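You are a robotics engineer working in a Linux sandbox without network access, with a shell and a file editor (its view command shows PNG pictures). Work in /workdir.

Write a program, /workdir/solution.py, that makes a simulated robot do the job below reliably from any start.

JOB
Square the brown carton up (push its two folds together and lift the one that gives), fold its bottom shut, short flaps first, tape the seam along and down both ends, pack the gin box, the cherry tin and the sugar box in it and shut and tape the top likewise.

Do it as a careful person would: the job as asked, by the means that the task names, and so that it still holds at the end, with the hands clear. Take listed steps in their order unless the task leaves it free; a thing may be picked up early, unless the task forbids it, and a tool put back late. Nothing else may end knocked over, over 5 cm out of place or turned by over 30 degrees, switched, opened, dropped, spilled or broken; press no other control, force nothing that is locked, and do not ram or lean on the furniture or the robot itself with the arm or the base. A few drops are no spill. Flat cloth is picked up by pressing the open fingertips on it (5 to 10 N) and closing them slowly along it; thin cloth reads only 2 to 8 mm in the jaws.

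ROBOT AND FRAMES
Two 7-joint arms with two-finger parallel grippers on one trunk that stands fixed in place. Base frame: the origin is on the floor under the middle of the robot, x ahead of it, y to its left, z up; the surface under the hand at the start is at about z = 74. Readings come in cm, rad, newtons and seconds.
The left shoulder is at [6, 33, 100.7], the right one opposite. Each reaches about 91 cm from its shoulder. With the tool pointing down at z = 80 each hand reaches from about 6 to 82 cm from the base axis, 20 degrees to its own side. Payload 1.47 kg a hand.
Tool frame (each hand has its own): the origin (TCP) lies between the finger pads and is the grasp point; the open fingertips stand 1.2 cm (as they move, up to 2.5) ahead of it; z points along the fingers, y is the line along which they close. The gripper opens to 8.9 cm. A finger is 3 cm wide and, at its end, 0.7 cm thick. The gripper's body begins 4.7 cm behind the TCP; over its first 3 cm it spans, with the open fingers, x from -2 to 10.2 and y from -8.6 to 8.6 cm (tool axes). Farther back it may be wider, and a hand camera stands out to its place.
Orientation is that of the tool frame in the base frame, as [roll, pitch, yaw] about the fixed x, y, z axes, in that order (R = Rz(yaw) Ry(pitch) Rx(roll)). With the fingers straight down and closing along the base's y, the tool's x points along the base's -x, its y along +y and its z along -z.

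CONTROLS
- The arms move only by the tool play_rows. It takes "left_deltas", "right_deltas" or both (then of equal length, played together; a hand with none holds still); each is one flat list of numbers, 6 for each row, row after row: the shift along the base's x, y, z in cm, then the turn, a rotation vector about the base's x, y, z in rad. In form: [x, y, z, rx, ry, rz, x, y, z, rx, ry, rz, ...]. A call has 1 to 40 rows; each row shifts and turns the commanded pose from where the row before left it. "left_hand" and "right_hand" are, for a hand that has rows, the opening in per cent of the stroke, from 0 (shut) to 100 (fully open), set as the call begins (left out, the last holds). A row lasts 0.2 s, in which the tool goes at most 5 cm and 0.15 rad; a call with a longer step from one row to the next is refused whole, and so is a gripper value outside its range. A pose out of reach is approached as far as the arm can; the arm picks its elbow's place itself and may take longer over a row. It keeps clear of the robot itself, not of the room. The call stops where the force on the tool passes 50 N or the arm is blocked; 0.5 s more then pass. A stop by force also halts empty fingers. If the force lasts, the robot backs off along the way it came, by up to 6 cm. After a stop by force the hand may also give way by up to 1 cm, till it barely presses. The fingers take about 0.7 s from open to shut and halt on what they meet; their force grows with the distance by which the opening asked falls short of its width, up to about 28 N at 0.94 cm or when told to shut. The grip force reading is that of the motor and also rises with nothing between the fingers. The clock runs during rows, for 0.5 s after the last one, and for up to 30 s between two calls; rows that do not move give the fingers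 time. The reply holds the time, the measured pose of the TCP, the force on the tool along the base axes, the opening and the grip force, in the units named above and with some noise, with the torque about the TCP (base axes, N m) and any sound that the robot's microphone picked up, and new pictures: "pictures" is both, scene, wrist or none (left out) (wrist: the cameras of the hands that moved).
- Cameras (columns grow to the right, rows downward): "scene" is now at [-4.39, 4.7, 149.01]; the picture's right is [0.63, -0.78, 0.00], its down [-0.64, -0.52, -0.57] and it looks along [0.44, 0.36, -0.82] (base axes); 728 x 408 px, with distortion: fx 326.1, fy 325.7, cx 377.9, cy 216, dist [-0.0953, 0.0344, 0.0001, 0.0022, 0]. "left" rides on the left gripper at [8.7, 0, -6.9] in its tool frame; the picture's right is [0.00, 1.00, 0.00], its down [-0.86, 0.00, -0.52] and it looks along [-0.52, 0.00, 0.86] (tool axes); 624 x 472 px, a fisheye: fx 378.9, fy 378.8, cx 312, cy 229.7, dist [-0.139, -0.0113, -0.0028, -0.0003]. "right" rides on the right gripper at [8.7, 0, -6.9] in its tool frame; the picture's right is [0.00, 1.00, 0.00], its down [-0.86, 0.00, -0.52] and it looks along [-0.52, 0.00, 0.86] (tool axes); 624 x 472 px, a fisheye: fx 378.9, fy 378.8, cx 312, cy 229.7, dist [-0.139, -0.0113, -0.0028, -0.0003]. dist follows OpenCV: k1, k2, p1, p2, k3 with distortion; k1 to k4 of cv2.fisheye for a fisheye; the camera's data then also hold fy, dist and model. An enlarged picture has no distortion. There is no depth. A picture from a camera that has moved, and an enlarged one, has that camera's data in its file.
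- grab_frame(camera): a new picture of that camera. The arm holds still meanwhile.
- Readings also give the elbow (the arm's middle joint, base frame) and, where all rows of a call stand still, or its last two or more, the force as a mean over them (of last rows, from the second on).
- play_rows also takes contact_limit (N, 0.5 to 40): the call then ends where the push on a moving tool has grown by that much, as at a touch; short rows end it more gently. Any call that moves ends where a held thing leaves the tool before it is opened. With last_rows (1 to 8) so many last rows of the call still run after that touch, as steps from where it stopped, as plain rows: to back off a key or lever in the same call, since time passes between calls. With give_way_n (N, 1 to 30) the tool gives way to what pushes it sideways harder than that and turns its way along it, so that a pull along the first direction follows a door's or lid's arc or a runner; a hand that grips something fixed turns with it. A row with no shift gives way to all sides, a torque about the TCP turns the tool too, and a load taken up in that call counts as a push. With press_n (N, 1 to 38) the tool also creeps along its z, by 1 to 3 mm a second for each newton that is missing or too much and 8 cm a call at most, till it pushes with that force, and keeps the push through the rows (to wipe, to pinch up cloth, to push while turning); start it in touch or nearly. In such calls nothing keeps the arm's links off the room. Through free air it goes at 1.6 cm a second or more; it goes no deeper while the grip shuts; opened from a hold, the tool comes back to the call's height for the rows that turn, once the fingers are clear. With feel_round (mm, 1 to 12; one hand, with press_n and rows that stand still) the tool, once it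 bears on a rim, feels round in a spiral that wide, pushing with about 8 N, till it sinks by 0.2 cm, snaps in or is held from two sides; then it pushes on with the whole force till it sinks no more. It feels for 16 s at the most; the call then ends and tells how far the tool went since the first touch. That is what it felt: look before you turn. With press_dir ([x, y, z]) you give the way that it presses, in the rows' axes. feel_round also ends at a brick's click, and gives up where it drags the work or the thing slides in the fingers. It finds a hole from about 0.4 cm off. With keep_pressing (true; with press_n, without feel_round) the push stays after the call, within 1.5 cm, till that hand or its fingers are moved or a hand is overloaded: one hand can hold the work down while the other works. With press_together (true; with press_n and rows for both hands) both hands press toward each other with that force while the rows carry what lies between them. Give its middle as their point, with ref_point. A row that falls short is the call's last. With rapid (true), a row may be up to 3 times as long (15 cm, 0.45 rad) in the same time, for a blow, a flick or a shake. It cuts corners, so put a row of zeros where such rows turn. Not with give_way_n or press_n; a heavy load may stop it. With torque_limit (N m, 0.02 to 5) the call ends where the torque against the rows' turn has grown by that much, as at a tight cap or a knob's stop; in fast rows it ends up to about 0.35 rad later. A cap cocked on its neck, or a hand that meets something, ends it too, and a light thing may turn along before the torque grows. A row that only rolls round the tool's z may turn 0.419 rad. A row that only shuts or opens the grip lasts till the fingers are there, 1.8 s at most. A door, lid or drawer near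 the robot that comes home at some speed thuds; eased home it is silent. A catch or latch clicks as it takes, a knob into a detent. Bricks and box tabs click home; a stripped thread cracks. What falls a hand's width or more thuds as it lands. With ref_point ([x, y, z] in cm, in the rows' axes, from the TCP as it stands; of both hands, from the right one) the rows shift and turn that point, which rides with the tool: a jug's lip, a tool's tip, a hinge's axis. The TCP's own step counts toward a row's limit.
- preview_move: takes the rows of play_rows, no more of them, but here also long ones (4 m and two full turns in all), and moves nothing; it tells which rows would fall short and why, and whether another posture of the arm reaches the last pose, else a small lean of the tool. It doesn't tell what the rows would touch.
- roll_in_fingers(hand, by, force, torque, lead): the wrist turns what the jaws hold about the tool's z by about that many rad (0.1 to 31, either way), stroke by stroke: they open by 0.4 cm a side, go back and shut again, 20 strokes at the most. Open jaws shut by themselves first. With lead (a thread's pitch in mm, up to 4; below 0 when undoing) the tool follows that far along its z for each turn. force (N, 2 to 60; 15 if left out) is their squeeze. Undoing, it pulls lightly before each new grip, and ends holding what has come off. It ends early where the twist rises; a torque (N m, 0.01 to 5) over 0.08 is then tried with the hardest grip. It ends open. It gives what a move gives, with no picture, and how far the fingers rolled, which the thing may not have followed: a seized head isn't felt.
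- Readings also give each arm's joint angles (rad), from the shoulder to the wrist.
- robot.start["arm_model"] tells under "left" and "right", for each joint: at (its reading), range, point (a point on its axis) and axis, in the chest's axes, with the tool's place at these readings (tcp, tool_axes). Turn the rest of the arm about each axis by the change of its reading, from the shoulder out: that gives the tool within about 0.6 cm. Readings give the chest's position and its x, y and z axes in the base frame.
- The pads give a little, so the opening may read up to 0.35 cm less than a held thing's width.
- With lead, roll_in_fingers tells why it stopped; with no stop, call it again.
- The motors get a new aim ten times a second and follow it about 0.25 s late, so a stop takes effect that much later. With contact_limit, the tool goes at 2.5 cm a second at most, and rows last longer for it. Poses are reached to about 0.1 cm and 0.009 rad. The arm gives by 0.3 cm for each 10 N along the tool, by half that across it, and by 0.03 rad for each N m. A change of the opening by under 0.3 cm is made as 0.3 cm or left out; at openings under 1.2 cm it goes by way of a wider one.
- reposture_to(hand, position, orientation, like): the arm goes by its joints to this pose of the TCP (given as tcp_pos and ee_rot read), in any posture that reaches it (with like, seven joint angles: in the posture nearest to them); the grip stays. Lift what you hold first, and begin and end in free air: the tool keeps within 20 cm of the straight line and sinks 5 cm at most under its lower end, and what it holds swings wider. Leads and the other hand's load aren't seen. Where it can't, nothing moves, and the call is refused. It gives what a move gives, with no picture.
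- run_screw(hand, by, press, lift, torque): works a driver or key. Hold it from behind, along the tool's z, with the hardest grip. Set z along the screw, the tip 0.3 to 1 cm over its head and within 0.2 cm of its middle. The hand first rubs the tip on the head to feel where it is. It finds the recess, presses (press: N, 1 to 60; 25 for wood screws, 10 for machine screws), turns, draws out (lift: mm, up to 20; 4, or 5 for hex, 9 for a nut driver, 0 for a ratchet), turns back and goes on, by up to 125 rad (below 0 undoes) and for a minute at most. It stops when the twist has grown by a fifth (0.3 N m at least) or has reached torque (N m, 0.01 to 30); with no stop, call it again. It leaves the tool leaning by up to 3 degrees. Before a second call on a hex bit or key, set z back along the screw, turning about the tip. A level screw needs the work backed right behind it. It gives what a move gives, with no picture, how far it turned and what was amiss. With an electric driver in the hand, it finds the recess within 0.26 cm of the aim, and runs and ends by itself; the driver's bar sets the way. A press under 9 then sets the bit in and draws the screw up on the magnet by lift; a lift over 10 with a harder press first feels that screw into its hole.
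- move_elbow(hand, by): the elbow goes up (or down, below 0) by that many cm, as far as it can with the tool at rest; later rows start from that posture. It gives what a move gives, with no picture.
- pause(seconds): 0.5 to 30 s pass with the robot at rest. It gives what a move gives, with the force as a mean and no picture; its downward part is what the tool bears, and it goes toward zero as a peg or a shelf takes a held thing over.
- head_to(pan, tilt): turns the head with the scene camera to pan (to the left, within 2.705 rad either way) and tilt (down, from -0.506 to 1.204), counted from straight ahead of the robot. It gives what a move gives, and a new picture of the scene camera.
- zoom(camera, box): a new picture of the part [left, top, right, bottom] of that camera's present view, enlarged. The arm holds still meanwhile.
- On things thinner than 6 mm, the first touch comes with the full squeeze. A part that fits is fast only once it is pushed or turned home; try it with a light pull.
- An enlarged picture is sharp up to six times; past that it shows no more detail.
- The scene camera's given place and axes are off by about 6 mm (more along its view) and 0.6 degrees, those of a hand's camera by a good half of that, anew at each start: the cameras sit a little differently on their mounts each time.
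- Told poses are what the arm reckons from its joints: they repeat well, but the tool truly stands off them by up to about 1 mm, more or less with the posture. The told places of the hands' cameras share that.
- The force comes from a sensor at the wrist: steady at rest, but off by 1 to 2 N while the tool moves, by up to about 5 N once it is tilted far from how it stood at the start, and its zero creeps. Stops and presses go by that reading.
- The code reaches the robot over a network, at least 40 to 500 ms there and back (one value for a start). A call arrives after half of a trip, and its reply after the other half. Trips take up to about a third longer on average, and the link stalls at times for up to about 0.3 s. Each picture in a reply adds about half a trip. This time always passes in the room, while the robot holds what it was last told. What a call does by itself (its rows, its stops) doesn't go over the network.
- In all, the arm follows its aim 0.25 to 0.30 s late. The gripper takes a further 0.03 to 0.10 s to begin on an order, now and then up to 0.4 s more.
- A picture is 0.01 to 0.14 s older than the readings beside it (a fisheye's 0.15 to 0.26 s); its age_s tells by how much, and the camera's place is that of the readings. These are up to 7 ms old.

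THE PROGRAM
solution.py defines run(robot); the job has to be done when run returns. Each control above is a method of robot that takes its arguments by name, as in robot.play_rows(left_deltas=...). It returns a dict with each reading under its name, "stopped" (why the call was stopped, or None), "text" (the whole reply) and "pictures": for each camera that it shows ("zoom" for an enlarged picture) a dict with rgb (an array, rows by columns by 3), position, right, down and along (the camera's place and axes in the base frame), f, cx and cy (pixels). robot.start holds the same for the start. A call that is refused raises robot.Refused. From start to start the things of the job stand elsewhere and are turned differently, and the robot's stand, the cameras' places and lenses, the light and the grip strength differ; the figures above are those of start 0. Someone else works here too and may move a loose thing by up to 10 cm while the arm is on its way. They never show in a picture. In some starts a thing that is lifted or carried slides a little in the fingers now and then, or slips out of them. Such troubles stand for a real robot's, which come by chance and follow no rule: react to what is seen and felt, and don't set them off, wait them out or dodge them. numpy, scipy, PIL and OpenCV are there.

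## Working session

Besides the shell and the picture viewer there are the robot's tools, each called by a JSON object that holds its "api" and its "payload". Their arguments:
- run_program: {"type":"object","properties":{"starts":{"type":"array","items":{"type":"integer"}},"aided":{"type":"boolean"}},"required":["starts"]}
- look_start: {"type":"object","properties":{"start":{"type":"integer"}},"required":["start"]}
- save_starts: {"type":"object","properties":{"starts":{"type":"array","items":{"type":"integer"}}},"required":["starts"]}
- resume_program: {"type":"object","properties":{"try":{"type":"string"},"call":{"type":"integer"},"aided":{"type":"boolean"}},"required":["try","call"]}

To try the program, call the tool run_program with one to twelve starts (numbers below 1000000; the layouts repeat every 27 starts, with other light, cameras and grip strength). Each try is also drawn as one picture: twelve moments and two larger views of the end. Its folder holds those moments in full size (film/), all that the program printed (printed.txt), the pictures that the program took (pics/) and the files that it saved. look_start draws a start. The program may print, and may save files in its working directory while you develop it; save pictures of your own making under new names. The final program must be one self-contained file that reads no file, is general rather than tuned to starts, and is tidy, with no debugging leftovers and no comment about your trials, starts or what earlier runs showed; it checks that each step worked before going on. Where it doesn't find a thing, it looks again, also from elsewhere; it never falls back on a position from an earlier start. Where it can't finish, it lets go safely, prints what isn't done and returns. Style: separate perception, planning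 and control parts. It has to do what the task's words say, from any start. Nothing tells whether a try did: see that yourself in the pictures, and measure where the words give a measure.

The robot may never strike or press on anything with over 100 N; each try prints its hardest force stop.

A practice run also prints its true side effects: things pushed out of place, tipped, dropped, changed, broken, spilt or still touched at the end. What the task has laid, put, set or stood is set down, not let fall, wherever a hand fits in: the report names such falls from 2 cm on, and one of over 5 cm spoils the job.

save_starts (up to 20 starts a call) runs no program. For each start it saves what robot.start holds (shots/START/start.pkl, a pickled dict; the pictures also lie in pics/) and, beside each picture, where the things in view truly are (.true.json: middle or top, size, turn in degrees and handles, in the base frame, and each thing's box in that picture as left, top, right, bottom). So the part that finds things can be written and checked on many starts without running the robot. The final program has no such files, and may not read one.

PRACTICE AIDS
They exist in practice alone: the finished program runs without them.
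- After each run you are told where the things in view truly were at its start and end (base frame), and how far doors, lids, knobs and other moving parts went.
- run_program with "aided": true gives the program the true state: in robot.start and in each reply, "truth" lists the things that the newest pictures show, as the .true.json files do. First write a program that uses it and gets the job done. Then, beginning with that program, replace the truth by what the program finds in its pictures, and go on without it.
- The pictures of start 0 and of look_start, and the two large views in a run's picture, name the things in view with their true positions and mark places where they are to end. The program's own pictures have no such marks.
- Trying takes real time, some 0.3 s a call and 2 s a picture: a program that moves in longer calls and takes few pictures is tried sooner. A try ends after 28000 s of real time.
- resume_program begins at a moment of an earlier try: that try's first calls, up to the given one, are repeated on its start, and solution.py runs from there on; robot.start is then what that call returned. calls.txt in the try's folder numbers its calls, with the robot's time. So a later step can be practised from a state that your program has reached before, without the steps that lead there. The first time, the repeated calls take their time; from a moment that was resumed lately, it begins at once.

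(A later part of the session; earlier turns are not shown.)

{"api": "run_program", "payload": {"starts": [0,2,5,11,3,4,9,10,12,13,14,16], "aided": true}}

```text
start 0: the program ran to its end; ended at 913 s after 591 calls; force stops 0; side effects: none; picture: runs/057_start0/film.png
truly, at the start (base frame, cm): brown carton middle [39.5, 23.5, 74.2], turned -70.0 degrees; gin box middle [53.4, 53.3, 75.7], turned -89.0 degrees; brown carton inside top [35.4, 21.9, 82.3], turned -70.0 degrees; cherry tin middle [39.7, 45.9, 76.0], turned -32.0 degrees; sugar box middle [62.4, 52.1, 75.7], turned -66.0 degrees; brown carton back wall middle [45.1, 8.5, 75.1], turned to 178.0 degrees (shut 90.0, open 0.0); brown carton back top flap middle [53.7, 11.7, 75.1], turned to 0.0 degrees (shut 90.0, open 0.0); brown carton back bottom flap middle [36.5, 5.3, 75.1], turned to 0.0 degrees (shut 90.0, open 0.0); brown carton left bottom flap middle [29.9, 24.2, 74.8], turned to 0.0 degrees (shut 90.0, open 0.0); brown carton left wall middle [38.1, 27.2, 74.8], turned to 2.0 degrees (shut 90.0, open 0.0); brown carton front top flap middle [48.1, 26.6, 74.2], turned to 0.0 degrees (shut 90.0, open 0.0); brown carton front bottom flap middle [31.0, 20.3, 74.2], turned to 0.0 degrees (shut 90.0, open 0.0); red tape gun middle [53.2, -12.4, 76.9], turned -11.0 degrees; brown carton left top flap middle [46.3, 30.3, 74.8], turned to 0.0 degrees (shut 90.0, open 0.0)
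truly, at the end (base frame, cm): brown carton middle [49.3, 17.3, 79.2], turned 2.0 degrees; gin box middle [50.5, 9.6, 76.4], turned -45.0 degrees; brown carton inside top [49.6, 9.1, 74.8], turned 2.0 degrees; cherry tin middle [57.2, 11.6, 76.7], turned -152.0 degrees; sugar box middle [43.2, 6.1, 76.5], turned 47.0 degrees; brown carton back top flap middle [50.0, 3.9, 87.1], turned to 46.5 degrees (shut 90.0, open 0.0); brown carton front top flap middle [49.4, 14.3, 87.0], turned to 47.9 degrees (shut 90.0, open 0.0); brown carton left top flap middle [41.6, 8.9, 84.1], turned to 87.9 degrees (shut 90.0, open 0.0); brown carton right top flap middle [57.8, 9.3, 84.1], turned to 87.8 degrees (shut 90.0, open 0.0); brown carton back wall middle [50.1, 0.9, 79.2], turned to 91.1 degrees (shut 90.0, open 0.0); brown carton left wall middle [37.5, 8.7, 79.2], turned to 88.9 degrees (shut 90.0, open 0.0); brown carton right wall middle [61.9, 9.5, 79.2], turned to 88.9 degrees (shut 90.0, open 0.0); brown carton back bottom flap middle [50.0, 5.0, 74.2], turned to 90.0 degrees (shut 90.0, open 0.0); brown carton front bottom flap middle [49.4, 13.2, 74.2], turned to 90.0 degrees (shut 90.0, open 0.0); brown carton left bottom flap middle [41.6, 8.9, 74.5], turned to 89.7 degrees (shut 90.0, open 0.0); brown carton right bottom flap middle [57.8, 9.3, 74.5], turned to 89.7 degrees (shut 90.0, open 0.0)
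truly, parts that move: brown carton back wall turns from 90 (shut) to 0 (open) degrees: 178 at the start, 45 to 178 on the way, 91.1 at the end; brown carton back top flap turns from 90 (shut) to 0 (open) degrees: 0 at the start, -0.5 to 88.4 on the way, 46.5 at the end; brown carton back bottom flap turns from 90 (shut) to 0 (open) degrees: 0 at the start, 0 to 90.3 on the way, 90 at the end; brown carton left bottom flap turns from 90 (shut) to 0 (open) degrees: 0 at the start, 0 to 152.8 on the way, 89.7 at the end; brown carton left wall turns from 90 (shut) to 0 (open) degrees: 2 at the start, 2 to 135 on the way, 88.9 at the end; brown carton front top flap turns from 90 (shut) to 0 (open) degrees: 0 at the start, 0 to 88.3 on the way, 47.9 at the end; brown carton front bottom flap turns from 90 (shut) to 0 (open) degrees: 0 at the start, -0.2 to 90.3 on the way, 90 at the end; brown carton left top flap turns from 90 (shut) to 0 (open) degrees: 0 at the start, 0 to 123.9 on the way, 87.9 at the end
Beginning a step anew: the tape was not cut.
SOUND 390 heard: thud
Beginning a step anew: a move did not get to its end: stopped (left hand): the held thing left the tool; the commanded pose is now the measured one.
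SOUND 524 heard: thud
Beginning a step anew: a move did not get to its end: stopped in row 8 (right hand): the held thing left the tool; the commanded pose is now the measured one.
Beginning a step anew: the tape gun is not to be seen.
Beginning a step anew: the tape gun is not to be seen.
Beginning a step anew: the tape gun is not to be seen.
FAILED in 18 tape
END after 18 tape call 591 real 1635

start 2: the program ran to its end; ended at 910 s after 437 calls; force stops 0; side effects: none; picture: runs/057_start2/film.png
truly, at the start (base frame, cm): brown carton middle [56.7, 10.7, 74.2], turned -97.0 degrees; gin box middle [69.2, 39.9, 75.7], turned 172.0 degrees; brown carton inside top [52.3, 11.2, 82.3], turned -97.0 degrees; cherry tin middle [54.4, 35.3, 76.0], turned 61.0 degrees; sugar box middle [44.2, 34.0, 75.7], turned -68.0 degrees; brown carton back bottom flap middle [45.6, -4.0, 75.1], turned to 0.0 degrees (shut 90.0, open 0.0); brown carton back wall middle [54.7, -5.2, 75.1], turned to 178.0 degrees (shut 90.0, open 0.0); brown carton back top flap middle [63.7, -6.4, 75.1], turned to 0.0 degrees (shut 90.0, open 0.0); brown carton front bottom flap middle [47.6, 11.8, 74.2], turned to 0.0 degrees (shut 90.0, open 0.0); brown carton left bottom flap middle [48.5, 15.7, 74.8], turned to 0.0 degrees (shut 90.0, open 0.0); brown carton left wall middle [57.2, 14.6, 74.8], turned to 2.0 degrees (shut 90.0, open 0.0); red tape gun middle [61.3, -26.1, 76.9], turned 5.0 degrees; brown carton front top flap middle [65.7, 9.5, 74.2], turned to 0.0 degrees (shut 90.0, open 0.0); brown carton left top flap middle [65.9, 13.5, 74.8], turned to 0.0 degrees (shut 90.0, open 0.0)
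truly, at the end (base frame, cm): brown carton middle [50.0, 13.6, 79.2], turned 2.0 degrees; gin box middle [50.1, 4.3, 76.4], turned -129.0 degrees; brown carton inside top [50.3, 5.4, 74.8], turned 2.0 degrees; cherry tin middle [58.5, 3.2, 76.7], turned -83.0 degrees; sugar box middle [43.1, 7.5, 76.5], turned -44.0 degrees
truly, parts that move: brown carton back bottom flap turns from 90 (shut) to 0 (open) degrees: 0 at the start, 0 to 90.3 on the way, 90 at the end; brown carton back wall turns from 90 (shut) to 0 (open) degrees: 178 at the start, 45 to 178 on the way, 91.2 at the end; brown carton back top flap turns from 90 (shut) to 0 (open) degrees: 0 at the start, -0.4 to 90.3 on the way, 90.2 at the end; brown carton front bottom flap turns from 90 (shut) to 0 (open) degrees: 0 at the start, -0.3 to 90.3 on the way, 90 at the end; brown carton left bottom flap turns from 90 (shut) to 0 (open) degrees: 0 at the start, 0 to 153 on the way, 89.7 at the end; brown carton left wall turns from 90 (shut) to 0 (open) degrees: 2 at the start, 2 to 135 on the way, 88.8 at the end; brown carton front top flap turns from 90 (shut) to 0 (open) degrees: 0 at the start, 0 to 90.3 on the way, 90.3 at the end; brown carton left top flap turns from 90 (shut) to 0 (open) degrees: 0 at the start, -1.5 to 126.1 on the way, 90 at the end
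The posture was refused left [-2.06 -0.59  1.7   1.68  0.59  1.41 -0.63] [ 0.53  0.05  0.05  1.87 -0.    1.22 -1.75]
END after 20 park call 437 real 1675

start 5: the program ran to its end; ended at 895 s after 443 calls; force stops 0; side effects: none; picture: runs/057_start5/film.png
truly, at the start (base frame, cm): brown carton middle [51.1, 7.3, 74.2], turned -78.0 degrees; gin box middle [66.4, 32.5, 75.7], turned 91.0 degrees; brown carton inside top [46.7, 6.4, 82.3], turned -78.0 degrees; cherry tin middle [50.6, 28.6, 76.0], turned 68.0 degrees; sugar box middle [50.4, 39.0, 75.7], turned -62.0 degrees; brown carton back bottom flap middle [45.5, -10.3, 75.1], turned to 0.0 degrees (shut 90.0, open 0.0); brown carton back wall middle [54.5, -8.3, 75.1], turned to 178.0 degrees (shut 90.0, open 0.0); brown carton front bottom flap middle [42.2, 5.4, 74.2], turned to 0.0 degrees (shut 90.0, open 0.0); brown carton left bottom flap middle [41.7, 9.4, 74.8], turned to 0.0 degrees (shut 90.0, open 0.0); brown carton left wall middle [50.2, 11.2, 74.8], turned to 2.0 degrees (shut 90.0, open 0.0); brown carton back top flap middle [63.4, -6.4, 75.1], turned to 0.0 degrees (shut 90.0, open 0.0); brown carton front top flap middle [60.0, 9.3, 74.2], turned to 0.0 degrees (shut 90.0, open 0.0); brown carton left top flap middle [58.8, 13.1, 74.8], turned to 0.0 degrees (shut 90.0, open 0.0); red tape gun middle [66.6, -25.7, 76.9], turned -17.0 degrees
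truly, at the end (base frame, cm): brown carton middle [49.8, 14.0, 79.2], turned 1.0 degrees; gin box middle [49.8, 4.9, 76.4], turned -130.0 degrees; brown carton inside top [49.9, 5.8, 74.8], turned 1.0 degrees; cherry tin middle [57.9, 3.7, 76.7], turned -78.0 degrees; sugar box middle [42.8, 7.9, 76.5], turned -44.0 degrees
truly, parts that move: brown carton back bottom flap turns from 90 (shut) to 0 (open) degrees: 0 at the start, 0 to 90.3 on the way, 90 at the end; brown carton back wall turns from 90 (shut) to 0 (open) degrees: 178 at the start, 45 to 178 on the way, 91.1 at the end; brown carton front bottom flap turns from 90 (shut) to 0 (open) degrees: 0 at the start, 0 to 90.3 on the way, 90 at the end; brown carton left bottom flap turns from 90 (shut) to 0 (open) degrees: 0 at the start, 0 to 150 on the way, 89.7 at the end; brown carton left wall turns from 90 (shut) to 0 (open) degrees: 2 at the start, 2 to 135 on the way, 88.9 at the end; brown carton back top flap turns from 90 (shut) to 0 (open) degrees: 0 at the start, -0.1 to 90.3 on the way, 90.1 at the end; brown carton front top flap turns from 90 (shut) to 0 (open) degrees: 0 at the start, 0 to 90.3 on the way, 90.2 at the end; brown carton left top flap turns from 90 (shut) to 0 (open) degrees: 0 at the start, -0.8 to 125.5 on the way, 89.9 at the end
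SOUND 272 the left forearm leant on something, up to 8 N [-0.105, 0.384, 0.065, 2.171, -0.038, 0.586, -1.087] [-0.506, -0.972, 0.185, 2.169, 0.164, 1.934, -0.6]
SOUND 273 the left forearm leant on something, up to 6 N [-0.105, 0.382, 0.065, 2.173, -0.04, 0.583, -1.087] [-0.506, -0.972, 0.185, 2.169, 0.164, 1.934, -0.6]
END after 20 park call 443 real 1592

start 11: the program ran to its end; ended at 884 s after 438 calls; force stops 0; side effects: none; picture: runs/057_start11/film.png
truly, at the start (base frame, cm): gin box middle [68.6, 40.5, 75.7], turned -122.0 degrees; brown carton inside top [56.7, 18.9, 82.3], turned -96.0 degrees; cherry tin middle [55.1, 37.9, 76.0], turned 75.0 degrees; sugar box middle [43.1, 39.7, 75.7], turned 179.0 degrees; brown carton back bottom flap middle [50.3, 3.5, 75.1], turned to 0.0 degrees (shut 90.0, open 0.0); brown carton back wall middle [59.3, 2.5, 75.1], turned to 178.0 degrees (shut 90.0, open 0.0); brown carton front bottom flap middle [52.0, 19.4, 74.2], turned to 0.0 degrees (shut 90.0, open 0.0); brown carton left bottom flap middle [52.9, 23.4, 74.8], turned to 0.0 degrees (shut 90.0, open 0.0); brown carton left wall middle [61.6, 22.4, 74.8], turned to 2.0 degrees (shut 90.0, open 0.0); brown carton back top flap middle [68.4, 1.5, 75.1], turned to 0.0 degrees (shut 90.0, open 0.0)
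truly, at the end (base frame, cm): brown carton middle [49.5, 13.8, 79.2], turned 2.0 degrees; gin box middle [48.3, 4.9, 76.4], turned 136.0 degrees; brown carton inside top [49.7, 5.6, 74.8], turned 2.0 degrees; cherry tin middle [41.3, 2.7, 76.7], turned -178.0 degrees; sugar box middle [56.5, 8.6, 76.5], turned 46.0 degrees
truly, parts that move: brown carton back bottom flap turns from 90 (shut) to 0 (open) degrees: 0 at the start, 0 to 90.3 on the way, 90 at the end; brown carton back wall turns from 90 (shut) to 0 (open) degrees: 178 at the start, 45 to 178 on the way, 91.1 at the end; brown carton front bottom flap turns from 90 (shut) to 0 (open) degrees: 0 at the start, -0.4 to 90.3 on the way, 90 at the end; brown carton left bottom flap turns from 90 (shut) to 0 (open) degrees: 0 at the start, 0 to 151.2 on the way, 89.7 at the end; brown carton left wall turns from 90 (shut) to 0 (open) degrees: 2 at the start, 2 to 135 on the way, 88.9 at the end; brown carton back top flap turns from 90 (shut) to 0 (open) degrees: 0 at the start, -0.3 to 90.3 on the way, 90.2 at the end; brown carton left top flap turns from 90 (shut) to 0 (open) degrees: 0 at the start, -0.1 to 125.6 on the way, 90 at the end; brown carton front top flap turns from 90 (shut) to 0 (open) degrees: 0 at the start, 0 to 90.3 on the way, 90.2 at the end
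Beginning a step anew: a move did not get to its end: stopped in row 4 (left hand): the held thing left the tool; the commanded pose is now the measured one.
END after 20 park call 438 real 1550

start 3: the program ran to its end; ended at 867 s after 543 calls; force stops 0; side effects: none; picture: runs/057_start3/film.png
truly, at the start (base frame, cm): brown carton middle [49.2, 23.5, 74.2], turned -85.0 degrees; gin box middle [68.7, 42.1, 75.7], turned -120.0 degrees; brown carton inside top [44.7, 23.1, 82.3], turned -85.0 degrees; cherry tin middle [44.6, 50.3, 76.0], turned 150.0 degrees; sugar box middle [52.0, 41.1, 75.7], turned -178.0 degrees; brown carton back bottom flap middle [41.4, 6.8, 75.1], turned to 0.0 degrees (shut 90.0, open 0.0); brown carton back wall middle [50.5, 7.6, 75.1], turned to 178.0 degrees (shut 90.0, open 0.0); brown carton back top flap middle [59.6, 8.3, 75.1], turned to 0.0 degrees (shut 90.0, open 0.0); brown carton front bottom flap middle [40.1, 22.7, 74.2], turned to 0.0 degrees (shut 90.0, open 0.0); brown carton left bottom flap middle [40.1, 26.8, 74.8], turned to 0.0 degrees (shut 90.0, open 0.0); brown carton left wall middle [48.9, 27.5, 74.8], turned to 2.0 degrees (shut 90.0, open 0.0); brown carton front top flap middle [58.3, 24.2, 74.2], turned to 0.0 degrees (shut 90.0, open 0.0); brown carton left top flap middle [57.6, 28.2, 74.8], turned to 0.0 degrees (shut 90.0, open 0.0)
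truly, at the end (base frame, cm): brown carton middle [49.9, 13.9, 79.2], turned 2.0 degrees; gin box middle [49.5, 4.8, 76.4], turned 137.0 degrees; brown carton inside top [50.1, 5.7, 74.8], turned 2.0 degrees; cherry tin middle [42.5, 2.6, 76.7], turned -120.0 degrees; sugar box middle [56.3, 8.7, 76.5], turned 46.0 degrees
truly, parts that move: brown carton back bottom flap turns from 90 (shut) to 0 (open) degrees: 0 at the start, 0 to 90.3 on the way, 90 at the end; brown carton back wall turns from 90 (shut) to 0 (open) degrees: 178 at the start, 45 to 178 on the way, 91 at the end; brown carton back top flap turns from 90 (shut) to 0 (open) degrees: 0 at the start, -0.5 to 90.3 on the way, 90.2 at the end; brown carton front bottom flap turns from 90 (shut) to 0 (open) degrees: 0 at the start, -0.2 to 90.3 on the way, 90 at the end; brown carton left bottom flap turns from 90 (shut) to 0 (open) degrees: 0 at the start, 0 to 153.4 on the way, 89.7 at the end; brown carton left wall turns from 90 (shut) to 0 (open) degrees: 2 at the start, 2 to 135 on the way, 89 at the end; brown carton front top flap turns from 90 (shut) to 0 (open) degrees: 0 at the start, 0 to 90.3 on the way, 90.3 at the end; brown carton left top flap turns from 90 (shut) to 0 (open) degrees: 0 at the start, 0 to 124 on the way, 90 at the end
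Beginning a step anew: the strip is not all there.
TRUE MOVE 336 cherry tin [44.6 50.3 76. ] [44.  44.5 76. ] 148.0 0
TRUE MOVE 337 cherry tin [44.  44.5 76. ] [43.9 43.2 76. ] 148.0 0
Beginning a step anew: the cherry tin is not between the fingers.
END after 20 park call 543 real 1664

start 4: the program ran to its end; ended at 371 s after 237 calls; force stops 0; side effects: none; picture: runs/057_start4/film.png
truly, at the start (base frame, cm): brown carton middle [60.7, 13.1, 74.2], turned -116.0 degrees; gin box middle [64.6, 34.8, 75.7], turned 17.0 degrees; brown carton inside top [56.7, 15.1, 82.3], turned -116.0 degrees; cherry tin middle [65.5, 46.1, 76.0], turned 95.0 degrees; sugar box middle [44.1, 42.2, 75.7], turned 45.0 degrees; brown carton back bottom flap middle [45.5, 2.7, 75.1], turned to 0.0 degrees (shut 90.0, open 0.0); brown carton right bottom flap middle [44.1, -1.1, 74.5], turned to -0.0 degrees (shut 90.0, open 0.0); brown carton back wall middle [53.7, -1.3, 75.1], turned to 178.0 degrees (shut 90.0, open 0.0); brown carton back top flap middle [61.9, -5.2, 75.1], turned to 0.0 degrees (shut 90.0, open 0.0); brown carton front bottom flap middle [52.5, 17.1, 74.2], turned to 0.0 degrees (shut 90.0, open 0.0); brown carton left bottom flap middle [54.6, 20.6, 74.8], turned to 0.0 degrees (shut 90.0, open 0.0); brown carton left wall middle [62.4, 16.7, 74.8], turned to 2.0 degrees (shut 90.0, open 0.0); brown carton front top flap middle [68.9, 9.2, 74.2], turned to 0.0 degrees (shut 90.0, open 0.0); red tape gun middle [62.7, -20.4, 76.9], turned 10.0 degrees; brown carton left top flap middle [70.3, 12.9, 74.8], turned to 0.0 degrees (shut 90.0, open 0.0)
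truly, at the end (base frame, cm): brown carton middle [50.6, -1.4, 87.1], turned 3.0 degrees; gin box middle [64.6, 34.8, 75.7], turned 17.0 degrees; brown carton inside top [50.2, 6.8, 91.6], turned 3.0 degrees; cherry tin middle [65.5, 46.1, 76.0], turned 95.0 degrees; sugar box middle [44.1, 42.2, 75.7], turned 45.0 degrees; brown carton front bottom flap middle [50.4, 2.7, 92.2], turned to 90.2 degrees (shut 90.0, open 0.0); brown carton back bottom flap middle [50.6, 10.9, 92.2], turned to 90.2 degrees (shut 90.0, open 0.0); brown carton right bottom flap middle [58.6, 7.3, 91.8], turned to 90.0 degrees (shut 90.0, open 0.0); brown carton left bottom flap middle [42.4, 6.2, 91.8], turned to 90.0 degrees (shut 90.0, open 0.0); brown carton back wall middle [50.4, 15.0, 87.1], turned to 92.4 degrees (shut 90.0, open 0.0); brown carton right wall middle [62.7, 7.4, 87.1], turned to 87.6 degrees (shut 90.0, open 0.0); brown carton left wall middle [38.3, 6.2, 87.1], turned to 87.6 degrees (shut 90.0, open 0.0); brown carton front top flap middle [50.6, -1.3, 78.0], turned to 0.8 degrees (shut 90.0, open 0.0); brown carton back top flap middle [50.4, 14.9, 78.0], turned to 0.2 degrees (shut 90.0, open 0.0); brown carton left top flap middle [38.3, 6.2, 78.4], turned to 0.0 degrees (shut 90.0, open 0.0); red tape gun middle [45.7, -18.2, 76.7], turned 95.0 degrees
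truly, parts that move: brown carton back bottom flap turns from 90 (shut) to 0 (open) degrees: 0 at the start, 0 to 90.3 on the way, 90.2 at the end; brown carton right bottom flap turns from 90 (shut) to 0 (open) degrees: -0 at the start, -0 to 150.5 on the way, 90 at the end; brown carton back wall turns from 90 (shut) to 0 (open) degrees: 178 at the start, 45 to 178 on the way, 92.4 at the end; brown carton back top flap turns from 90 (shut) to 0 (open) degrees: 0 at the start, -0.5 to 0.6 on the way, 0.2 at the end; brown carton front bottom flap turns from 90 (shut) to 0 (open) degrees: 0 at the start, -0.4 to 90.3 on the way, 90.2 at the end; brown carton left bottom flap turns from 90 (shut) to 0 (open) degrees: 0 at the start, 0 to 152.7 on the way, 90 at the end; brown carton left wall turns from 90 (shut) to 0 (open) degrees: 2 at the start, 2 to 135 on the way, 87.6 at the end; brown carton front top flap turns from 90 (shut) to 0 (open) degrees: 0 at the start, 0 to 1.3 on the way, 0.8 at the end
SOUND 186 heard: thud
Beginning a step anew: a move did not get to its end: stopped in row 15 (right hand): the held thing left the tool; the commanded pose is now the measured one.
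Beginning a step anew: the tape gun is not to be seen.
Beginning a step anew: the tape gun is not to be seen.
Beginning a step anew: the tape gun is not to be seen.
FAILED in 7 return_gun
END after 7 return_gun call 237 real 728

start 9: the program ran to its end; ended at 1300 s after 603 calls; force stops 0; side effects: none; picture: runs/057_start9/film.png
truly, at the start (base frame, cm): gin box middle [65.4, 31.1, 75.7], turned -21.0 degrees; brown carton inside top [59.9, 10.3, 82.3], turned -100.0 degrees; cherry tin middle [55.7, 41.2, 76.0], turned -155.0 degrees; sugar box middle [51.5, 30.5, 75.7], turned 89.0 degrees; brown carton back bottom flap middle [52.4, -4.5, 75.1], turned to 0.0 degrees (shut 90.0, open 0.0); brown carton back wall middle [61.4, -6.2, 75.1], turned to 178.0 degrees (shut 90.0, open 0.0); brown carton front bottom flap middle [55.3, 11.2, 74.2], turned to 0.0 degrees (shut 90.0, open 0.0); brown carton left bottom flap middle [56.4, 15.1, 74.8], turned to 0.0 degrees (shut 90.0, open 0.0); brown carton left wall middle [65.0, 13.5, 74.8], turned to 2.0 degrees (shut 90.0, open 0.0); brown carton back top flap middle [70.3, -7.8, 75.1], turned to 0.0 degrees (shut 90.0, open 0.0); brown carton front top flap middle [73.2, 7.9, 74.2], turned to 0.0 degrees (shut 90.0, open 0.0); brown carton left top flap middle [73.6, 11.9, 74.8], turned to 0.0 degrees (shut 90.0, open 0.0)
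truly, at the end (base frame, cm): brown carton middle [54.5, 11.9, 79.2], turned -3.0 degrees; gin box middle [52.0, 3.3, 76.4], turned 128.0 degrees; brown carton inside top [54.1, 3.7, 74.8], turned -3.0 degrees; cherry tin middle [46.1, 1.9, 76.7], turned -47.0 degrees; sugar box middle [60.7, 6.0, 76.5], turned 42.0 degrees
truly, parts that move: brown carton back bottom flap turns from 90 (shut) to 0 (open) degrees: 0 at the start, 0 to 90.3 on the way, 90 at the end; brown carton back wall turns from 90 (shut) to 0 (open) degrees: 178 at the start, 45 to 178 on the way, 88.9 at the end; brown carton front bottom flap turns from 90 (shut) to 0 (open) degrees: 0 at the start, -0.2 to 90.3 on the way, 90 at the end; brown carton left bottom flap turns from 90 (shut) to 0 (open) degrees: 0 at the start, 0 to 149.8 on the way, 89.7 at the end; brown carton left wall turns from 90 (shut) to 0 (open) degrees: 2 at the start, 2 to 135 on the way, 91.1 at the end; brown carton back top flap turns from 90 (shut) to 0 (open) degrees: 0 at the start, -0.6 to 90.3 on the way, 90.2 at the end; brown carton front top flap turns from 90 (shut) to 0 (open) degrees: 0 at the start, -1.1 to 90.3 on the way, 90.3 at the end; brown carton left top flap turns from 90 (shut) to 0 (open) degrees: 0 at the start, 0 to 124.9 on the way, 90 at the end
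Beginning a step anew: the strip is not all there.
Beginning a step anew: something is in the way of a hand.
Beginning a step anew: something is in the way of a hand.
Beginning a step anew: something is in the way of a hand.
SOUND 428 heard: thud
Beginning a step anew: a move did not get to its end: stopped in row 7 (left hand): the held thing left the tool; the commanded pose is now the measured one.
END after 20 park call 603 real 2203

start 10: the program ran to its end; ended at 807 s after 447 calls; force stops 0; side effects: none; picture: runs/057_start10/film.png
truly, at the start (base frame, cm): gin box middle [68.8, 40.5, 75.7], turned -85.0 degrees; brown carton inside top [52.3, 16.0, 82.3], turned -90.0 degrees; cherry tin middle [53.2, 38.8, 76.0], turned -162.0 degrees; sugar box middle [77.9, 41.8, 75.7], turned -80.0 degrees; brown carton back bottom flap middle [47.7, 0.0, 75.1], turned to 0.0 degrees (shut 90.0, open 0.0); brown carton back wall middle [56.8, 0.0, 75.1], turned to 178.0 degrees (shut 90.0, open 0.0); brown carton back top flap middle [65.9, 0.0, 75.1], turned to 0.0 degrees (shut 90.0, open 0.0); brown carton front bottom flap middle [47.7, 16.0, 74.2], turned to 0.0 degrees (shut 90.0, open 0.0); brown carton left bottom flap middle [48.1, 20.0, 74.8], turned to 0.0 degrees (shut 90.0, open 0.0); brown carton left wall middle [56.8, 20.0, 74.8], turned to 2.0 degrees (shut 90.0, open 0.0); red tape gun middle [61.7, -21.8, 76.9], turned -2.0 degrees; brown carton front top flap middle [65.9, 16.0, 74.2], turned to 0.0 degrees (shut 90.0, open 0.0); brown carton left top flap middle [65.5, 20.0, 74.8], turned to 0.0 degrees (shut 90.0, open 0.0)
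truly, at the end (base frame, cm): brown carton middle [49.5, 13.9, 79.2], turned 2.0 degrees; gin box middle [48.1, 5.0, 76.4], turned 136.0 degrees; brown carton inside top [49.8, 5.7, 74.8], turned 2.0 degrees; cherry tin middle [41.5, 3.0, 76.7], turned -55.0 degrees; sugar box middle [56.3, 8.7, 76.5], turned -133.0 degrees
truly, parts that move: brown carton back bottom flap turns from 90 (shut) to 0 (open) degrees: 0 at the start, 0 to 90.3 on the way, 90 at the end; brown carton back wall turns from 90 (shut) to 0 (open) degrees: 178 at the start, 45 to 178 on the way, 91.1 at the end; brown carton back top flap turns from 90 (shut) to 0 (open) degrees: 0 at the start, -0.2 to 90.3 on the way, 90.2 at the end; brown carton front bottom flap turns from 90 (shut) to 0 (open) degrees: 0 at the start, -0.1 to 90.3 on the way, 90 at the end; brown carton left bottom flap turns from 90 (shut) to 0 (open) degrees: 0 at the start, 0 to 152.8 on the way, 89.7 at the end; brown carton left wall turns from 90 (shut) to 0 (open) degrees: 2 at the start, 2 to 135 on the way, 88.9 at the end; brown carton front top flap turns from 90 (shut) to 0 (open) degrees: 0 at the start, -0.1 to 90.3 on the way, 90.3 at the end; brown carton left top flap turns from 90 (shut) to 0 (open) degrees: 0 at the start, 0 to 123.5 on the way, 90 at the end
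END after 20 park call 447 real 1511

start 12: the program ran to its end; ended at 723 s after 449 calls; force stops 0; side effects: none; picture: runs/057_start12/film.png
truly, at the start (base frame, cm): brown carton middle [52.2, 12.6, 74.2], turned -74.0 degrees; gin box middle [65.3, 41.5, 75.7], turned -49.0 degrees; brown carton inside top [47.9, 11.4, 82.3], turned -74.0 degrees; cherry tin middle [52.6, 45.6, 76.0], turned -25.0 degrees; sugar box middle [40.8, 34.6, 75.7], turned 135.0 degrees; brown carton back bottom flap middle [47.8, -5.3, 75.1], turned to 0.0 degrees (shut 90.0, open 0.0); brown carton front bottom flap middle [43.4, 10.1, 74.2], turned to 0.0 degrees (shut 90.0, open 0.0); brown carton left bottom flap middle [42.7, 14.1, 74.8], turned to 0.0 degrees (shut 90.0, open 0.0); brown carton back wall middle [56.6, -2.8, 75.1], turned to 178.0 degrees (shut 90.0, open 0.0); brown carton left wall middle [51.1, 16.5, 74.8], turned to 2.0 degrees (shut 90.0, open 0.0); brown carton back top flap middle [65.4, -0.3, 75.1], turned to 0.0 degrees (shut 90.0, open 0.0); brown carton front top flap middle [61.0, 15.1, 74.2], turned to 0.0 degrees (shut 90.0, open 0.0); brown carton left top flap middle [59.5, 18.9, 74.8], turned to 0.0 degrees (shut 90.0, open 0.0); red tape gun middle [58.4, -22.8, 76.9], turned -7.0 degrees; leaflet middle [87.3, 3.2, 87.3], turned -87.0 degrees
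truly, at the end (base frame, cm): brown carton middle [49.8, 13.4, 79.2], turned 2.0 degrees; gin box middle [49.1, 4.4, 76.4], turned 137.0 degrees; brown carton inside top [50.1, 5.3, 74.8], turned 2.0 degrees; cherry tin middle [42.3, 2.4, 76.7], turned 84.0 degrees; sugar box middle [56.8, 8.4, 76.5], turned 48.0 degrees
truly, parts that move: brown carton back bottom flap turns from 90 (shut) to 0 (open) degrees: 0 at the start, 0 to 90.3 on the way, 90 at the end; brown carton front bottom flap turns from 90 (shut) to 0 (open) degrees: 0 at the start, -0.2 to 90.3 on the way, 90 at the end; brown carton left bottom flap turns from 90 (shut) to 0 (open) degrees: 0 at the start, 0 to 151.1 on the way, 89.7 at the end; brown carton back wall turns from 90 (shut) to 0 (open) degrees: 178 at the start, 45 to 178 on the way, 91 at the end; brown carton left wall turns from 90 (shut) to 0 (open) degrees: 2 at the start, 2 to 135 on the way, 89 at the end; brown carton back top flap turns from 90 (shut) to 0 (open) degrees: 0 at the start, -0.3 to 90.3 on the way, 90.2 at the end; brown carton front top flap turns from 90 (shut) to 0 (open) degrees: 0 at the start, 0 to 90.3 on the way, 90.3 at the end; brown carton left top flap turns from 90 (shut) to 0 (open) degrees: 0 at the start, 0 to 124.7 on the way, 90 at the end
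END after 20 park call 449 real 1383

start 13: the program ran to its end; ended at 736 s after 430 calls; force stops 0; side effects: none; picture: runs/057_start13/film.png
truly, at the start (base frame, cm): gin box middle [75.7, 42.1, 75.7], turned -159.0 degrees; brown carton inside top [55.7, 17.0, 82.3], turned -102.0 degrees; cherry tin middle [52.0, 44.4, 76.0], turned -129.0 degrees; sugar box middle [43.1, 39.6, 75.7], turned 110.0 degrees; brown carton back bottom flap middle [48.0, 2.3, 75.1], turned to 0.0 degrees (shut 90.0, open 0.0); brown carton back wall middle [56.9, 0.5, 75.1], turned to 178.0 degrees (shut 90.0, open 0.0); brown carton back top flap middle [65.9, -1.3, 75.1], turned to 0.0 degrees (shut 90.0, open 0.0); brown carton front bottom flap middle [51.2, 18.0, 74.2], turned to 0.0 degrees (shut 90.0, open 0.0); brown carton left bottom flap middle [52.3, 21.8, 74.8], turned to 0.0 degrees (shut 90.0, open 0.0); brown carton left wall middle [60.9, 20.1, 74.8], turned to 2.0 degrees (shut 90.0, open 0.0); red tape gun middle [61.7, -21.8, 76.9], turned -2.0 degrees; brown carton front top flap middle [69.1, 14.3, 74.2], turned to 0.0 degrees (shut 90.0, open 0.0); brown carton left top flap middle [69.5, 18.3, 74.8], turned to 0.0 degrees (shut 90.0, open 0.0)
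truly, at the end (base frame, cm): brown carton middle [49.7, 13.8, 79.2], turned 2.0 degrees; gin box middle [48.7, 5.0, 76.4], turned -45.0 degrees; brown carton inside top [50.0, 5.7, 74.8], turned 2.0 degrees; cherry tin middle [41.4, 2.8, 76.7], turned -22.0 degrees; sugar box middle [56.8, 8.6, 76.5], turned 47.0 degrees
truly, parts that move: brown carton back bottom flap turns from 90 (shut) to 0 (open) degrees: 0 at the start, 0 to 90.3 on the way, 90 at the end; brown carton back wall turns from 90 (shut) to 0 (open) degrees: 178 at the start, 45 to 178 on the way, 91 at the end; brown carton back top flap turns from 90 (shut) to 0 (open) degrees: 0 at the start, -0.1 to 90.3 on the way, 90.2 at the end; brown carton front bottom flap turns from 90 (shut) to 0 (open) degrees: 0 at the start, -0.5 to 90.3 on the way, 90 at the end; brown carton left bottom flap turns from 90 (shut) to 0 (open) degrees: 0 at the start, 0 to 151.5 on the way, 89.7 at the end; brown carton left wall turns from 90 (shut) to 0 (open) degrees: 2 at the start, 2 to 135 on the way, 89 at the end; brown carton front top flap turns from 90 (shut) to 0 (open) degrees: 0 at the start, 0 to 90.3 on the way, 90.2 at the end; brown carton left top flap turns from 90 (shut) to 0 (open) degrees: 0 at the start, 0 to 123 on the way, 89.9 at the end
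END after 20 park call 430 real 1364

start 14: the program ran to its end; ended at 932 s after 485 calls; force stops 0; side effects: none; picture: runs/057_start14/film.png
truly, at the start (base frame, cm): brown carton middle [61.2, 14.7, 74.2], turned -62.0 degrees; gin box middle [74.7, 40.0, 75.7], turned -42.0 degrees; brown carton inside top [57.3, 12.6, 82.3], turned -62.0 degrees; cherry tin middle [62.3, 44.8, 76.0], turned 44.0 degrees; sugar box middle [54.1, 35.9, 75.7], turned -90.0 degrees; brown carton back bottom flap middle [60.5, -3.7, 75.1], turned to 0.0 degrees (shut 90.0, open 0.0); brown carton front bottom flap middle [53.1, 10.5, 74.2], turned to 0.0 degrees (shut 90.0, open 0.0); brown carton left bottom flap middle [51.6, 14.2, 74.8], turned to 0.0 degrees (shut 90.0, open 0.0); brown carton back wall middle [68.6, 0.5, 75.1], turned to 178.0 degrees (shut 90.0, open 0.0); brown carton left wall middle [59.4, 18.3, 74.8], turned to 2.0 degrees (shut 90.0, open 0.0); red tape gun middle [69.9, -20.8, 76.9], turned 13.0 degrees; brown carton left top flap middle [67.1, 22.3, 74.8], turned to 0.0 degrees (shut 90.0, open 0.0); brown carton back top flap middle [76.7, 4.7, 75.1], turned to 0.0 degrees (shut 90.0, open 0.0); brown carton front top flap middle [69.3, 18.9, 74.2], turned to 0.0 degrees (shut 90.0, open 0.0)
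truly, at the end (base frame, cm): brown carton middle [59.6, 7.5, 79.2], turned -9.0 degrees; gin box middle [56.3, -1.0, 76.3], turned 121.0 degrees; brown carton inside top [58.3, -0.6, 74.8], turned -9.0 degrees; cherry tin middle [49.7, -1.7, 76.7], turned 141.0 degrees; sugar box middle [64.5, 1.3, 76.5], turned -145.0 degrees
truly, parts that move: brown carton back bottom flap turns from 90 (shut) to 0 (open) degrees: 0 at the start, 0 to 90.3 on the way, 90 at the end; brown carton front bottom flap turns from 90 (shut) to 0 (open) degrees: 0 at the start, -0.2 to 90.3 on the way, 90 at the end; brown carton left bottom flap turns from 90 (shut) to 0 (open) degrees: 0 at the start, 0 to 147.5 on the way, 89.7 at the end; brown carton back wall turns from 90 (shut) to 0 (open) degrees: 178 at the start, 45 to 178 on the way, 91.1 at the end; brown carton left wall turns from 90 (shut) to 0 (open) degrees: 2 at the start, 2 to 135 on the way, 88.9 at the end; brown carton left top flap turns from 90 (shut) to 0 (open) degrees: 0 at the start, -0.2 to 121.8 on the way, 90 at the end; brown carton back top flap turns from 90 (shut) to 0 (open) degrees: 0 at the start, -0.3 to 90.3 on the way, 90.2 at the end; brown carton front top flap turns from 90 (shut) to 0 (open) degrees: 0 at the start, -1.6 to 90.3 on the way, 90.3 at the end
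Beginning a step anew: the tape gun has slid in the fingers.
END after 20 park call 485 real 1724

start 16: the program ran to its end; ended at 834 s after 449 calls; force stops 0; side effects: none; picture: runs/057_start16/film.png
truly, at the start (base frame, cm): brown carton middle [57.7, 17.8, 74.2], turned -80.0 degrees; gin box middle [67.7, 40.8, 75.7], turned 86.0 degrees; brown carton inside top [53.3, 17.1, 82.3], turned -80.0 degrees; cherry tin middle [58.0, 39.6, 76.0], turned -83.0 degrees; sugar box middle [45.3, 42.4, 75.7], turned 160.0 degrees; brown carton back bottom flap middle [51.4, 0.5, 75.1], turned to 0.0 degrees (shut 90.0, open 0.0); brown carton back wall middle [60.4, 2.1, 75.1], turned to 178.0 degrees (shut 90.0, open 0.0); brown carton front bottom flap middle [48.7, 16.3, 74.2], turned to 0.0 degrees (shut 90.0, open 0.0); brown carton left bottom flap middle [48.4, 20.3, 74.8], turned to 0.0 degrees (shut 90.0, open 0.0); brown carton back top flap middle [69.4, 3.6, 75.1], turned to 0.0 degrees (shut 90.0, open 0.0); red tape gun middle [61.6, -19.0, 76.9], turned -10.0 degrees; brown carton left wall middle [57.0, 21.8, 74.8], turned to 2.0 degrees (shut 90.0, open 0.0); brown carton front top flap middle [66.7, 19.4, 74.2], turned to 0.0 degrees (shut 90.0, open 0.0); brown carton left top flap middle [65.6, 23.3, 74.8], turned to 0.0 degrees (shut 90.0, open 0.0)
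truly, at the end (base frame, cm): brown carton middle [49.7, 14.0, 79.2], turned 2.0 degrees; gin box middle [48.4, 4.8, 76.4], turned -45.0 degrees; brown carton inside top [50.0, 5.8, 74.8], turned 2.0 degrees; cherry tin middle [41.5, 2.6, 76.7], turned 28.0 degrees; sugar box middle [56.9, 8.7, 76.5], turned 47.0 degrees
truly, parts that move: brown carton back bottom flap turns from 90 (shut) to 0 (open) degrees: 0 at the start, 0 to 90.3 on the way, 90 at the end; brown carton back wall turns from 90 (shut) to 0 (open) degrees: 178 at the start, 45 to 178 on the way, 91.1 at the end; brown carton front bottom flap turns from 90 (shut) to 0 (open) degrees: 0 at the start, -0.1 to 90.3 on the way, 90 at the end; brown carton left bottom flap turns from 90 (shut) to 0 (open) degrees: 0 at the start, 0 to 151.7 on the way, 89.7 at the end; brown carton back top flap turns from 90 (shut) to 0 (open) degrees: 0 at the start, -0.1 to 90.3 on the way, 90.1 at the end; brown carton left wall turns from 90 (shut) to 0 (open) degrees: 2 at the start, 2 to 135 on the way, 88.9 at the end; brown carton front top flap turns from 90 (shut) to 0 (open) degrees: 0 at the start, 0 to 90.3 on the way, 90.2 at the end; brown carton left top flap turns from 90 (shut) to 0 (open) degrees: 0 at the start, 0 to 124.2 on the way, 89.9 at the end
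While tipping the carton: a move did not get to its end: stopped in row 4 (left hand): the held thing left the tool; the commanded pose is now the measured one.
Beginning a step anew: the carton has stayed as it was.
END after 20 park call 449 real 1570
```

```bash
cd /workdir; grep -n -B16 'Beginning a step anew: the tape was not' runs/057_start0/log.txt | cut -c1-170; echo; grep -n -A12 'SOUND 524' runs/057_start0/log.txt | grep -v 'File\|~~\|Traceback' | cut -c1-220; grep -n '^find' runs/057_start0/log.txt runs/057_start4/log.txt| head -20; ls runs/057_start0/pics | tail -12 | tr '\n' ' '
```

```text
109-  roll [38.27  6.85 86.98] 50 F [-1.8  1.3 16.1] err [ 1.8  -0.59  0.18]
110-  roll [38.27  6.85 86.98] 50 F [-1.6  1.2 16.1] err [ 1.8  -0.61  0.18]
111-  roll [38.27  6.85 86.98] 50 F [-1.7  1.5 16. ] err [ 1.8  -0.64  0.18]
112-  roll [38.27  6.85 86.98] 50 F [-1.7  1.3 16.1] err [ 1.8  -0.66  0.18]
113-  roll [38.27  6.85 86.98] 50 F [-1.6  1.4 16. ] err [ 1.8  -0.68  0.18]
114-  roll [38.27  6.85 86.98] 50 F [-1.5  1.5 16.1] err [ 1.8  -0.7   0.18]
115-  slip h [ 0.38 -1.02 -0.37] about v -1.5 about w 12.8
116-  roll [38.27  6.85 87.18] 45 F [-2.15  1.05 17.46] err [ 1.8  -0.73  0.18] heard: rip
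117-  roll [38.27  6.85 87.18] 42 F [-1.42  1.01 17.14] err [ 1.8  -0.73  0.18]
118-  roll [38.27  6.85 87.18] 39 F [-2.09  1.27 18.92] err [ 1.8  -0.73  0.18]
119-  roll [38.27  6.85 87.18] 36 F [-2.26  0.73 19.79] err [ 1.8  -0.73  0.18]
120-  roll [38.27  6.85 87.18] 33 F [-2.53  0.99 20.86] err [ 1.8  -0.73  0.18]
121-  roll [38.27  6.85 87.78] 42 F [ 0.88 -0.09 12.44] err [ 1.8  -0.73  0.18]
122-  roll [38.27  6.85 87.78] 37 F [-1.17  0.85 15.1 ] err [ 1.8  -0.73  0.18]
123-  roll [38.27  6.85 87.78] 32 F [-1.82  0.78 17.85] err [ 1.8  -0.73  0.18]
124-  roll [38.27  6.85 87.78] 28 F [-1.77  1.32 20.12] err [ 1.8  -0.73  0.18] heard: rip
125:Beginning a step anew: the tape was not cut.

299:SOUND 524 heard: thud
300-STOP stopped in row 8 (right hand): the held thing left the tool; the commanded pose is now the measured one
301-at t 814.0 | l [22.99, 32.0, 116.0] F[-0.2, 0.5, 0.2] w0.0 | r [47.63, -10.18, 101.97] F[0.0, 0.4, -0.4] w0.0
302-Beginning a step anew: a move did not get to its end: stopped in row 8 (right hand): the held thing left the tool; the commanded pose is now the measured one.
305-    self.hands.move(dict(right=way[:1]), step=2.5, turn_step=0.1)
308-    raise Trouble(f'a move did not get to its end: {stopped}')
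309-<run_path>.Trouble: a move did not get to its end: stopped in row 8 (right hand): the held thing left the tool; the commanded pose is now the measured one
310-
311-TROUBLE t 814.0 | l [22.99, 32.0, 116.0] F[-0.2, 0.5, 0.2] w0.0 | r [47.63, -10.18, 101.97] F[0.0, 0.4, -0.4] w0.0
runs/057_start0/log.txt:237:find cherry tin (48.1 28.4 9.9) 0.5
runs/057_start0/log.txt:238:find cherry tin (41.6 31.2 6.6) 0.9
runs/057_start0/log.txt:315:find tape gun (48.5 4.8 2.4) 0.0
runs/057_start0/log.txt:316:find tape gun (32.5 15.8 -60.0) 0.0
runs/057_start0/log.txt:317:find tape gun (36.5 -6.4 22.5) 0.23
runs/057_start0/log.txt:331:find tape gun (48.5 4.5 3.0) 0.0
runs/057_start0/log.txt:332:find tape gun (32.5 15.8 -60.0) 0.0
runs/057_start0/log.txt:333:find tape gun (36.5 -6.4 22.3) 0.22
runs/057_start0/log.txt:347:find tape gun (48.6 4.3 4.0) 0.0
runs/057_start0/log.txt:348:find tape gun (32.5 15.8 -60.0) 0.0
runs/057_start0/log.txt:349:find tape gun (36.5 -6.4 22.1) 0.22
runs/057_start0/log.txt:363:find tape gun (48.5 4.7 2.8) 0.0
runs/057_start0/log.txt:364:find tape gun (32.5 15.8 -60.0) 0.0
runs/057_start0/log.txt:365:find tape gun (36.5 -6.3 22.6) 0.24
runs/057_start4/log.txt:107:find tape gun (51.4 7.3 -9.5) 0.5
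runs/057_start4/log.txt:108:find tape gun (42.9 6.2 -70.0) 0.0
runs/057_start4/log.txt:109:find tape gun (53.5 1.9 -13.0) 0.63
runs/057_start4/log.txt:122:find tape gun (51.3 7.4 -9.7) 0.5
runs/057_start4/log.txt:123:find tape gun (43.1 6.3 -70.0) 0.0
runs/057_start4/log.txt:124:find tape gun (53.5 1.9 -12.6) 0.63
625_zoom.json 625_zoom.png 628_right.json 628_right.png 630_zoom.json 630_zoom.png 633_right.json 633_right.png 636_right.json 636_right.png 637_scene.json 637_scene.png 
```

```bash
cd /workdir; grep -n -B5 -A4 'SOUND 272' runs/057_start5/log.txt | cut -c1-200; grep -n 'tape contrast' runs/057_start{3,9}/log.txt | cut -c1-200; grep -n -B3 'Beginning a step anew: something' runs/057_start9/log.txt | cut -c1-200;  grep -n -B4 -A3 'While tipping' runs/057_start16/log.txt | cut -c1-200; grep -h '^seat' runs/057_*/log.txt | sed 's/seat.*\] \[/[/' | tr '\n' ' '
```

```text
144-grasp sugar box (54.2 36.2 -61.9)
145-swing left 0.46 [ 0.17  0.04 -0.18  1.87  0.01  1.22 -1.08] 1
146-  close 269 left win ball 1 -0.1 [-0.11  0.2   0.07  2.12 -0.02  0.82 -1.11]
147-sight sugar box (54.2 36.2 -61.9) (54.2 36.3 -61.3) 0.92 0.0
148-  close 271 left win ball 1 -0.3 [-0.11  0.29  0.07  2.16 -0.03  0.69 -1.1 ]
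149:SOUND 272 the left forearm leant on something, up to 8 N [-0.105, 0.384, 0.065, 2.171, -0.038, 0.586, -1.087] [-0.506, -0.972, 0.185, 2.169, 0.164, 1.934, -0.6]
150-  close 272 left win ball 1 -0.5 [-0.1   0.38  0.07  2.17 -0.04  0.59 -1.09]
151-SOUND 273 the left forearm leant on something, up to 6 N [-0.105, 0.382, 0.065, 2.173, -0.04, 0.583, -1.087] [-0.506, -0.972, 0.185, 2.169, 0.164, 1.934, -0.6]
152-  close 273 left win ball 1 -0.5 [-0.1   0.38  0.07  2.17 -0.04  0.58 -1.09]
153-picked t 556.8 | l [54.83, 32.94, 100.6] F[0.4, -0.1, -0.7] w5.0 | r [23.0, -33.01, 116.03] F[-0.1, -0.3, 0.4] w4.96
runs/057_start3/log.txt:87:tape contrast [0.34 0.34 0.35 0.35 0.36 0.36 0.36 0.36 0.37 0.36 0.36 0.39]
runs/057_start3/log.txt:88:tape contrast [ 0.01 -0.    0.01  0.01]
runs/057_start3/log.txt:138:tape contrast [0.35 0.34 0.35 0.35 0.36 0.36 0.36 0.36 0.36 0.36 0.37 0.39]
runs/057_start3/log.txt:139:tape contrast [0.41 0.41 0.4  0.4 ]
runs/057_start3/log.txt:288:tape contrast [0.34 0.33 0.34 0.34 0.35 0.35 0.35 0.36 0.36 0.36 0.36 0.37]
runs/057_start3/log.txt:289:tape contrast [0.41 0.41 0.41 0.41]
runs/057_start9/log.txt:88:tape contrast [-0.14  0.01 -0.01 -0.02  0.17  0.22  0.06  0.25 -0.    0.   -0.01  0.01]
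runs/057_start9/log.txt:89:tape contrast [0.37 0.37 0.36 0.37]
runs/057_start9/log.txt:139:tape contrast [0.35 0.33 0.33 0.34 0.34 0.35 0.34 0.35 0.35 0.35 0.37 0.36]
runs/057_start9/log.txt:140:tape contrast [0.37 0.36 0.36 0.37]
runs/057_start9/log.txt:356:tape contrast [0.37 0.33 0.33 0.35 0.35 0.36 0.35 0.36 0.37 0.37 0.37 0.37]
runs/057_start9/log.txt:357:tape contrast [0.37 0.38 0.38 0.37]
183-  in hand [-0.02 -0.02 -0.07] yaw -84.88 tilt 0
184-STOP stopped in row 7 (left hand): the force on the tool changed by as much as was asked; the commanded pose now lies on the row's line, as far along as the tool got
185-at t 716.4 | l [59.25, 6.35, 81.38] F[0.1, 1.5, -1.9] w5.54 | r [22.99, -33.04, 116.02] F[-0.2, 0.1, 0.0] w4.97
186:Beginning a step anew: something is in the way of a hand.
--
206-  in hand [-0.06  0.02 -0.17] yaw -80.22 tilt 0
207-STOP stopped in row 7 (left hand): the force on the tool changed by as much as was asked; the commanded pose now lies on the row's line, as far along as the tool got
208-at t 779.8 | l [59.13, 6.34, 81.5] F[0.0, 1.5, -2.4] w5.51 | r [23.0, -33.04, 116.02] F[0.1, -0.1, 0.3] w4.97
209:Beginning a step anew: something is in the way of a hand.
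--
229-  in hand [-0.23 -0.06 -0.71] yaw -80.7 tilt 0
230-STOP stopped in row 7 (left hand): the force on the tool changed by as much as was asked; the commanded pose now lies on the row's line, as far along as the tool got
231-at t 842.9 | l [59.15, 6.48, 82.01] F[0.4, 1.7, -2.4] w5.51 | r [22.98, -33.03, 116.02] F[0.5, -0.4, 0.1] w4.97
232:Beginning a step anew: something is in the way of a hand.
32-carton (47.9 9.0 6.2) -> (47.9 9.2 6.7) q0.97 h0.00 k1.00 err -0.17 0.15 z82.4 yaw -0.1
33-clamp t 123.2 | l [45.61, 23.5, 83.76] F[-0.8, 10.6, 2.9] w5.08 | r [49.03, -5.52, 83.68] F[-0.7, -9.5, 2.8] w5.05
34-STOP stopped in row 4 (left hand): the held thing left the tool; the commanded pose is now the measured one
35-at t 125.3 | l [45.96, 22.99, 88.11] F[0.4, 2.8, -0.9] w4.99 | r [48.96, -6.14, 87.98] F[0.2, -1.8, -0.7] w4.99
36:While tipping the carton: a move did not get to its end: stopped in row 4 (left hand): the held thing left the tool; the commanded pose is now the measured one.
37-identify 1 (45.8 8.3 5.8) [0.85 0.97] [0.86 1.  ]
38-Beginning a step anew: the carton has stayed as it was.
39-Traceback (most recent call last):
[ 0.74  0.   -0.58] [-0.2  -0.12  0.34] [-0.29 -0.01  0.03] [-0.17  0.02 -0.07] [ 0.23 -0.16 -0.13] [ 0.29 -0.14 -0.17] [-0.14 -0.08 -0.04] [-0.16 -0.03 -0.03] [-0.39 -0.15  0.26] [ 0.18  0.06 -0.24] [ 0.33  0.16 -4.11] [-0.11  0.12  0.07] [-0.28  0.02 -0.07] [ 0.15  0.04 -0.14] [-0.14  0.01  0.11] [-0.08 -0.13  0.01] [-0.53 -0.32  0.42] [-0.13 -0.14 -0.56] [-0.03 -0.05 -0.07] [-0.07 -0.14 -0.05] [-0.05  0.3  -0.11] [-0.19 -0.31  0.2 ] [-0.48 -0.16  0.27] [ 0.26 -0.12 -0.27] [-0.31 -0.03  0.26] [-0.15 -0.16  0.23] 
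```

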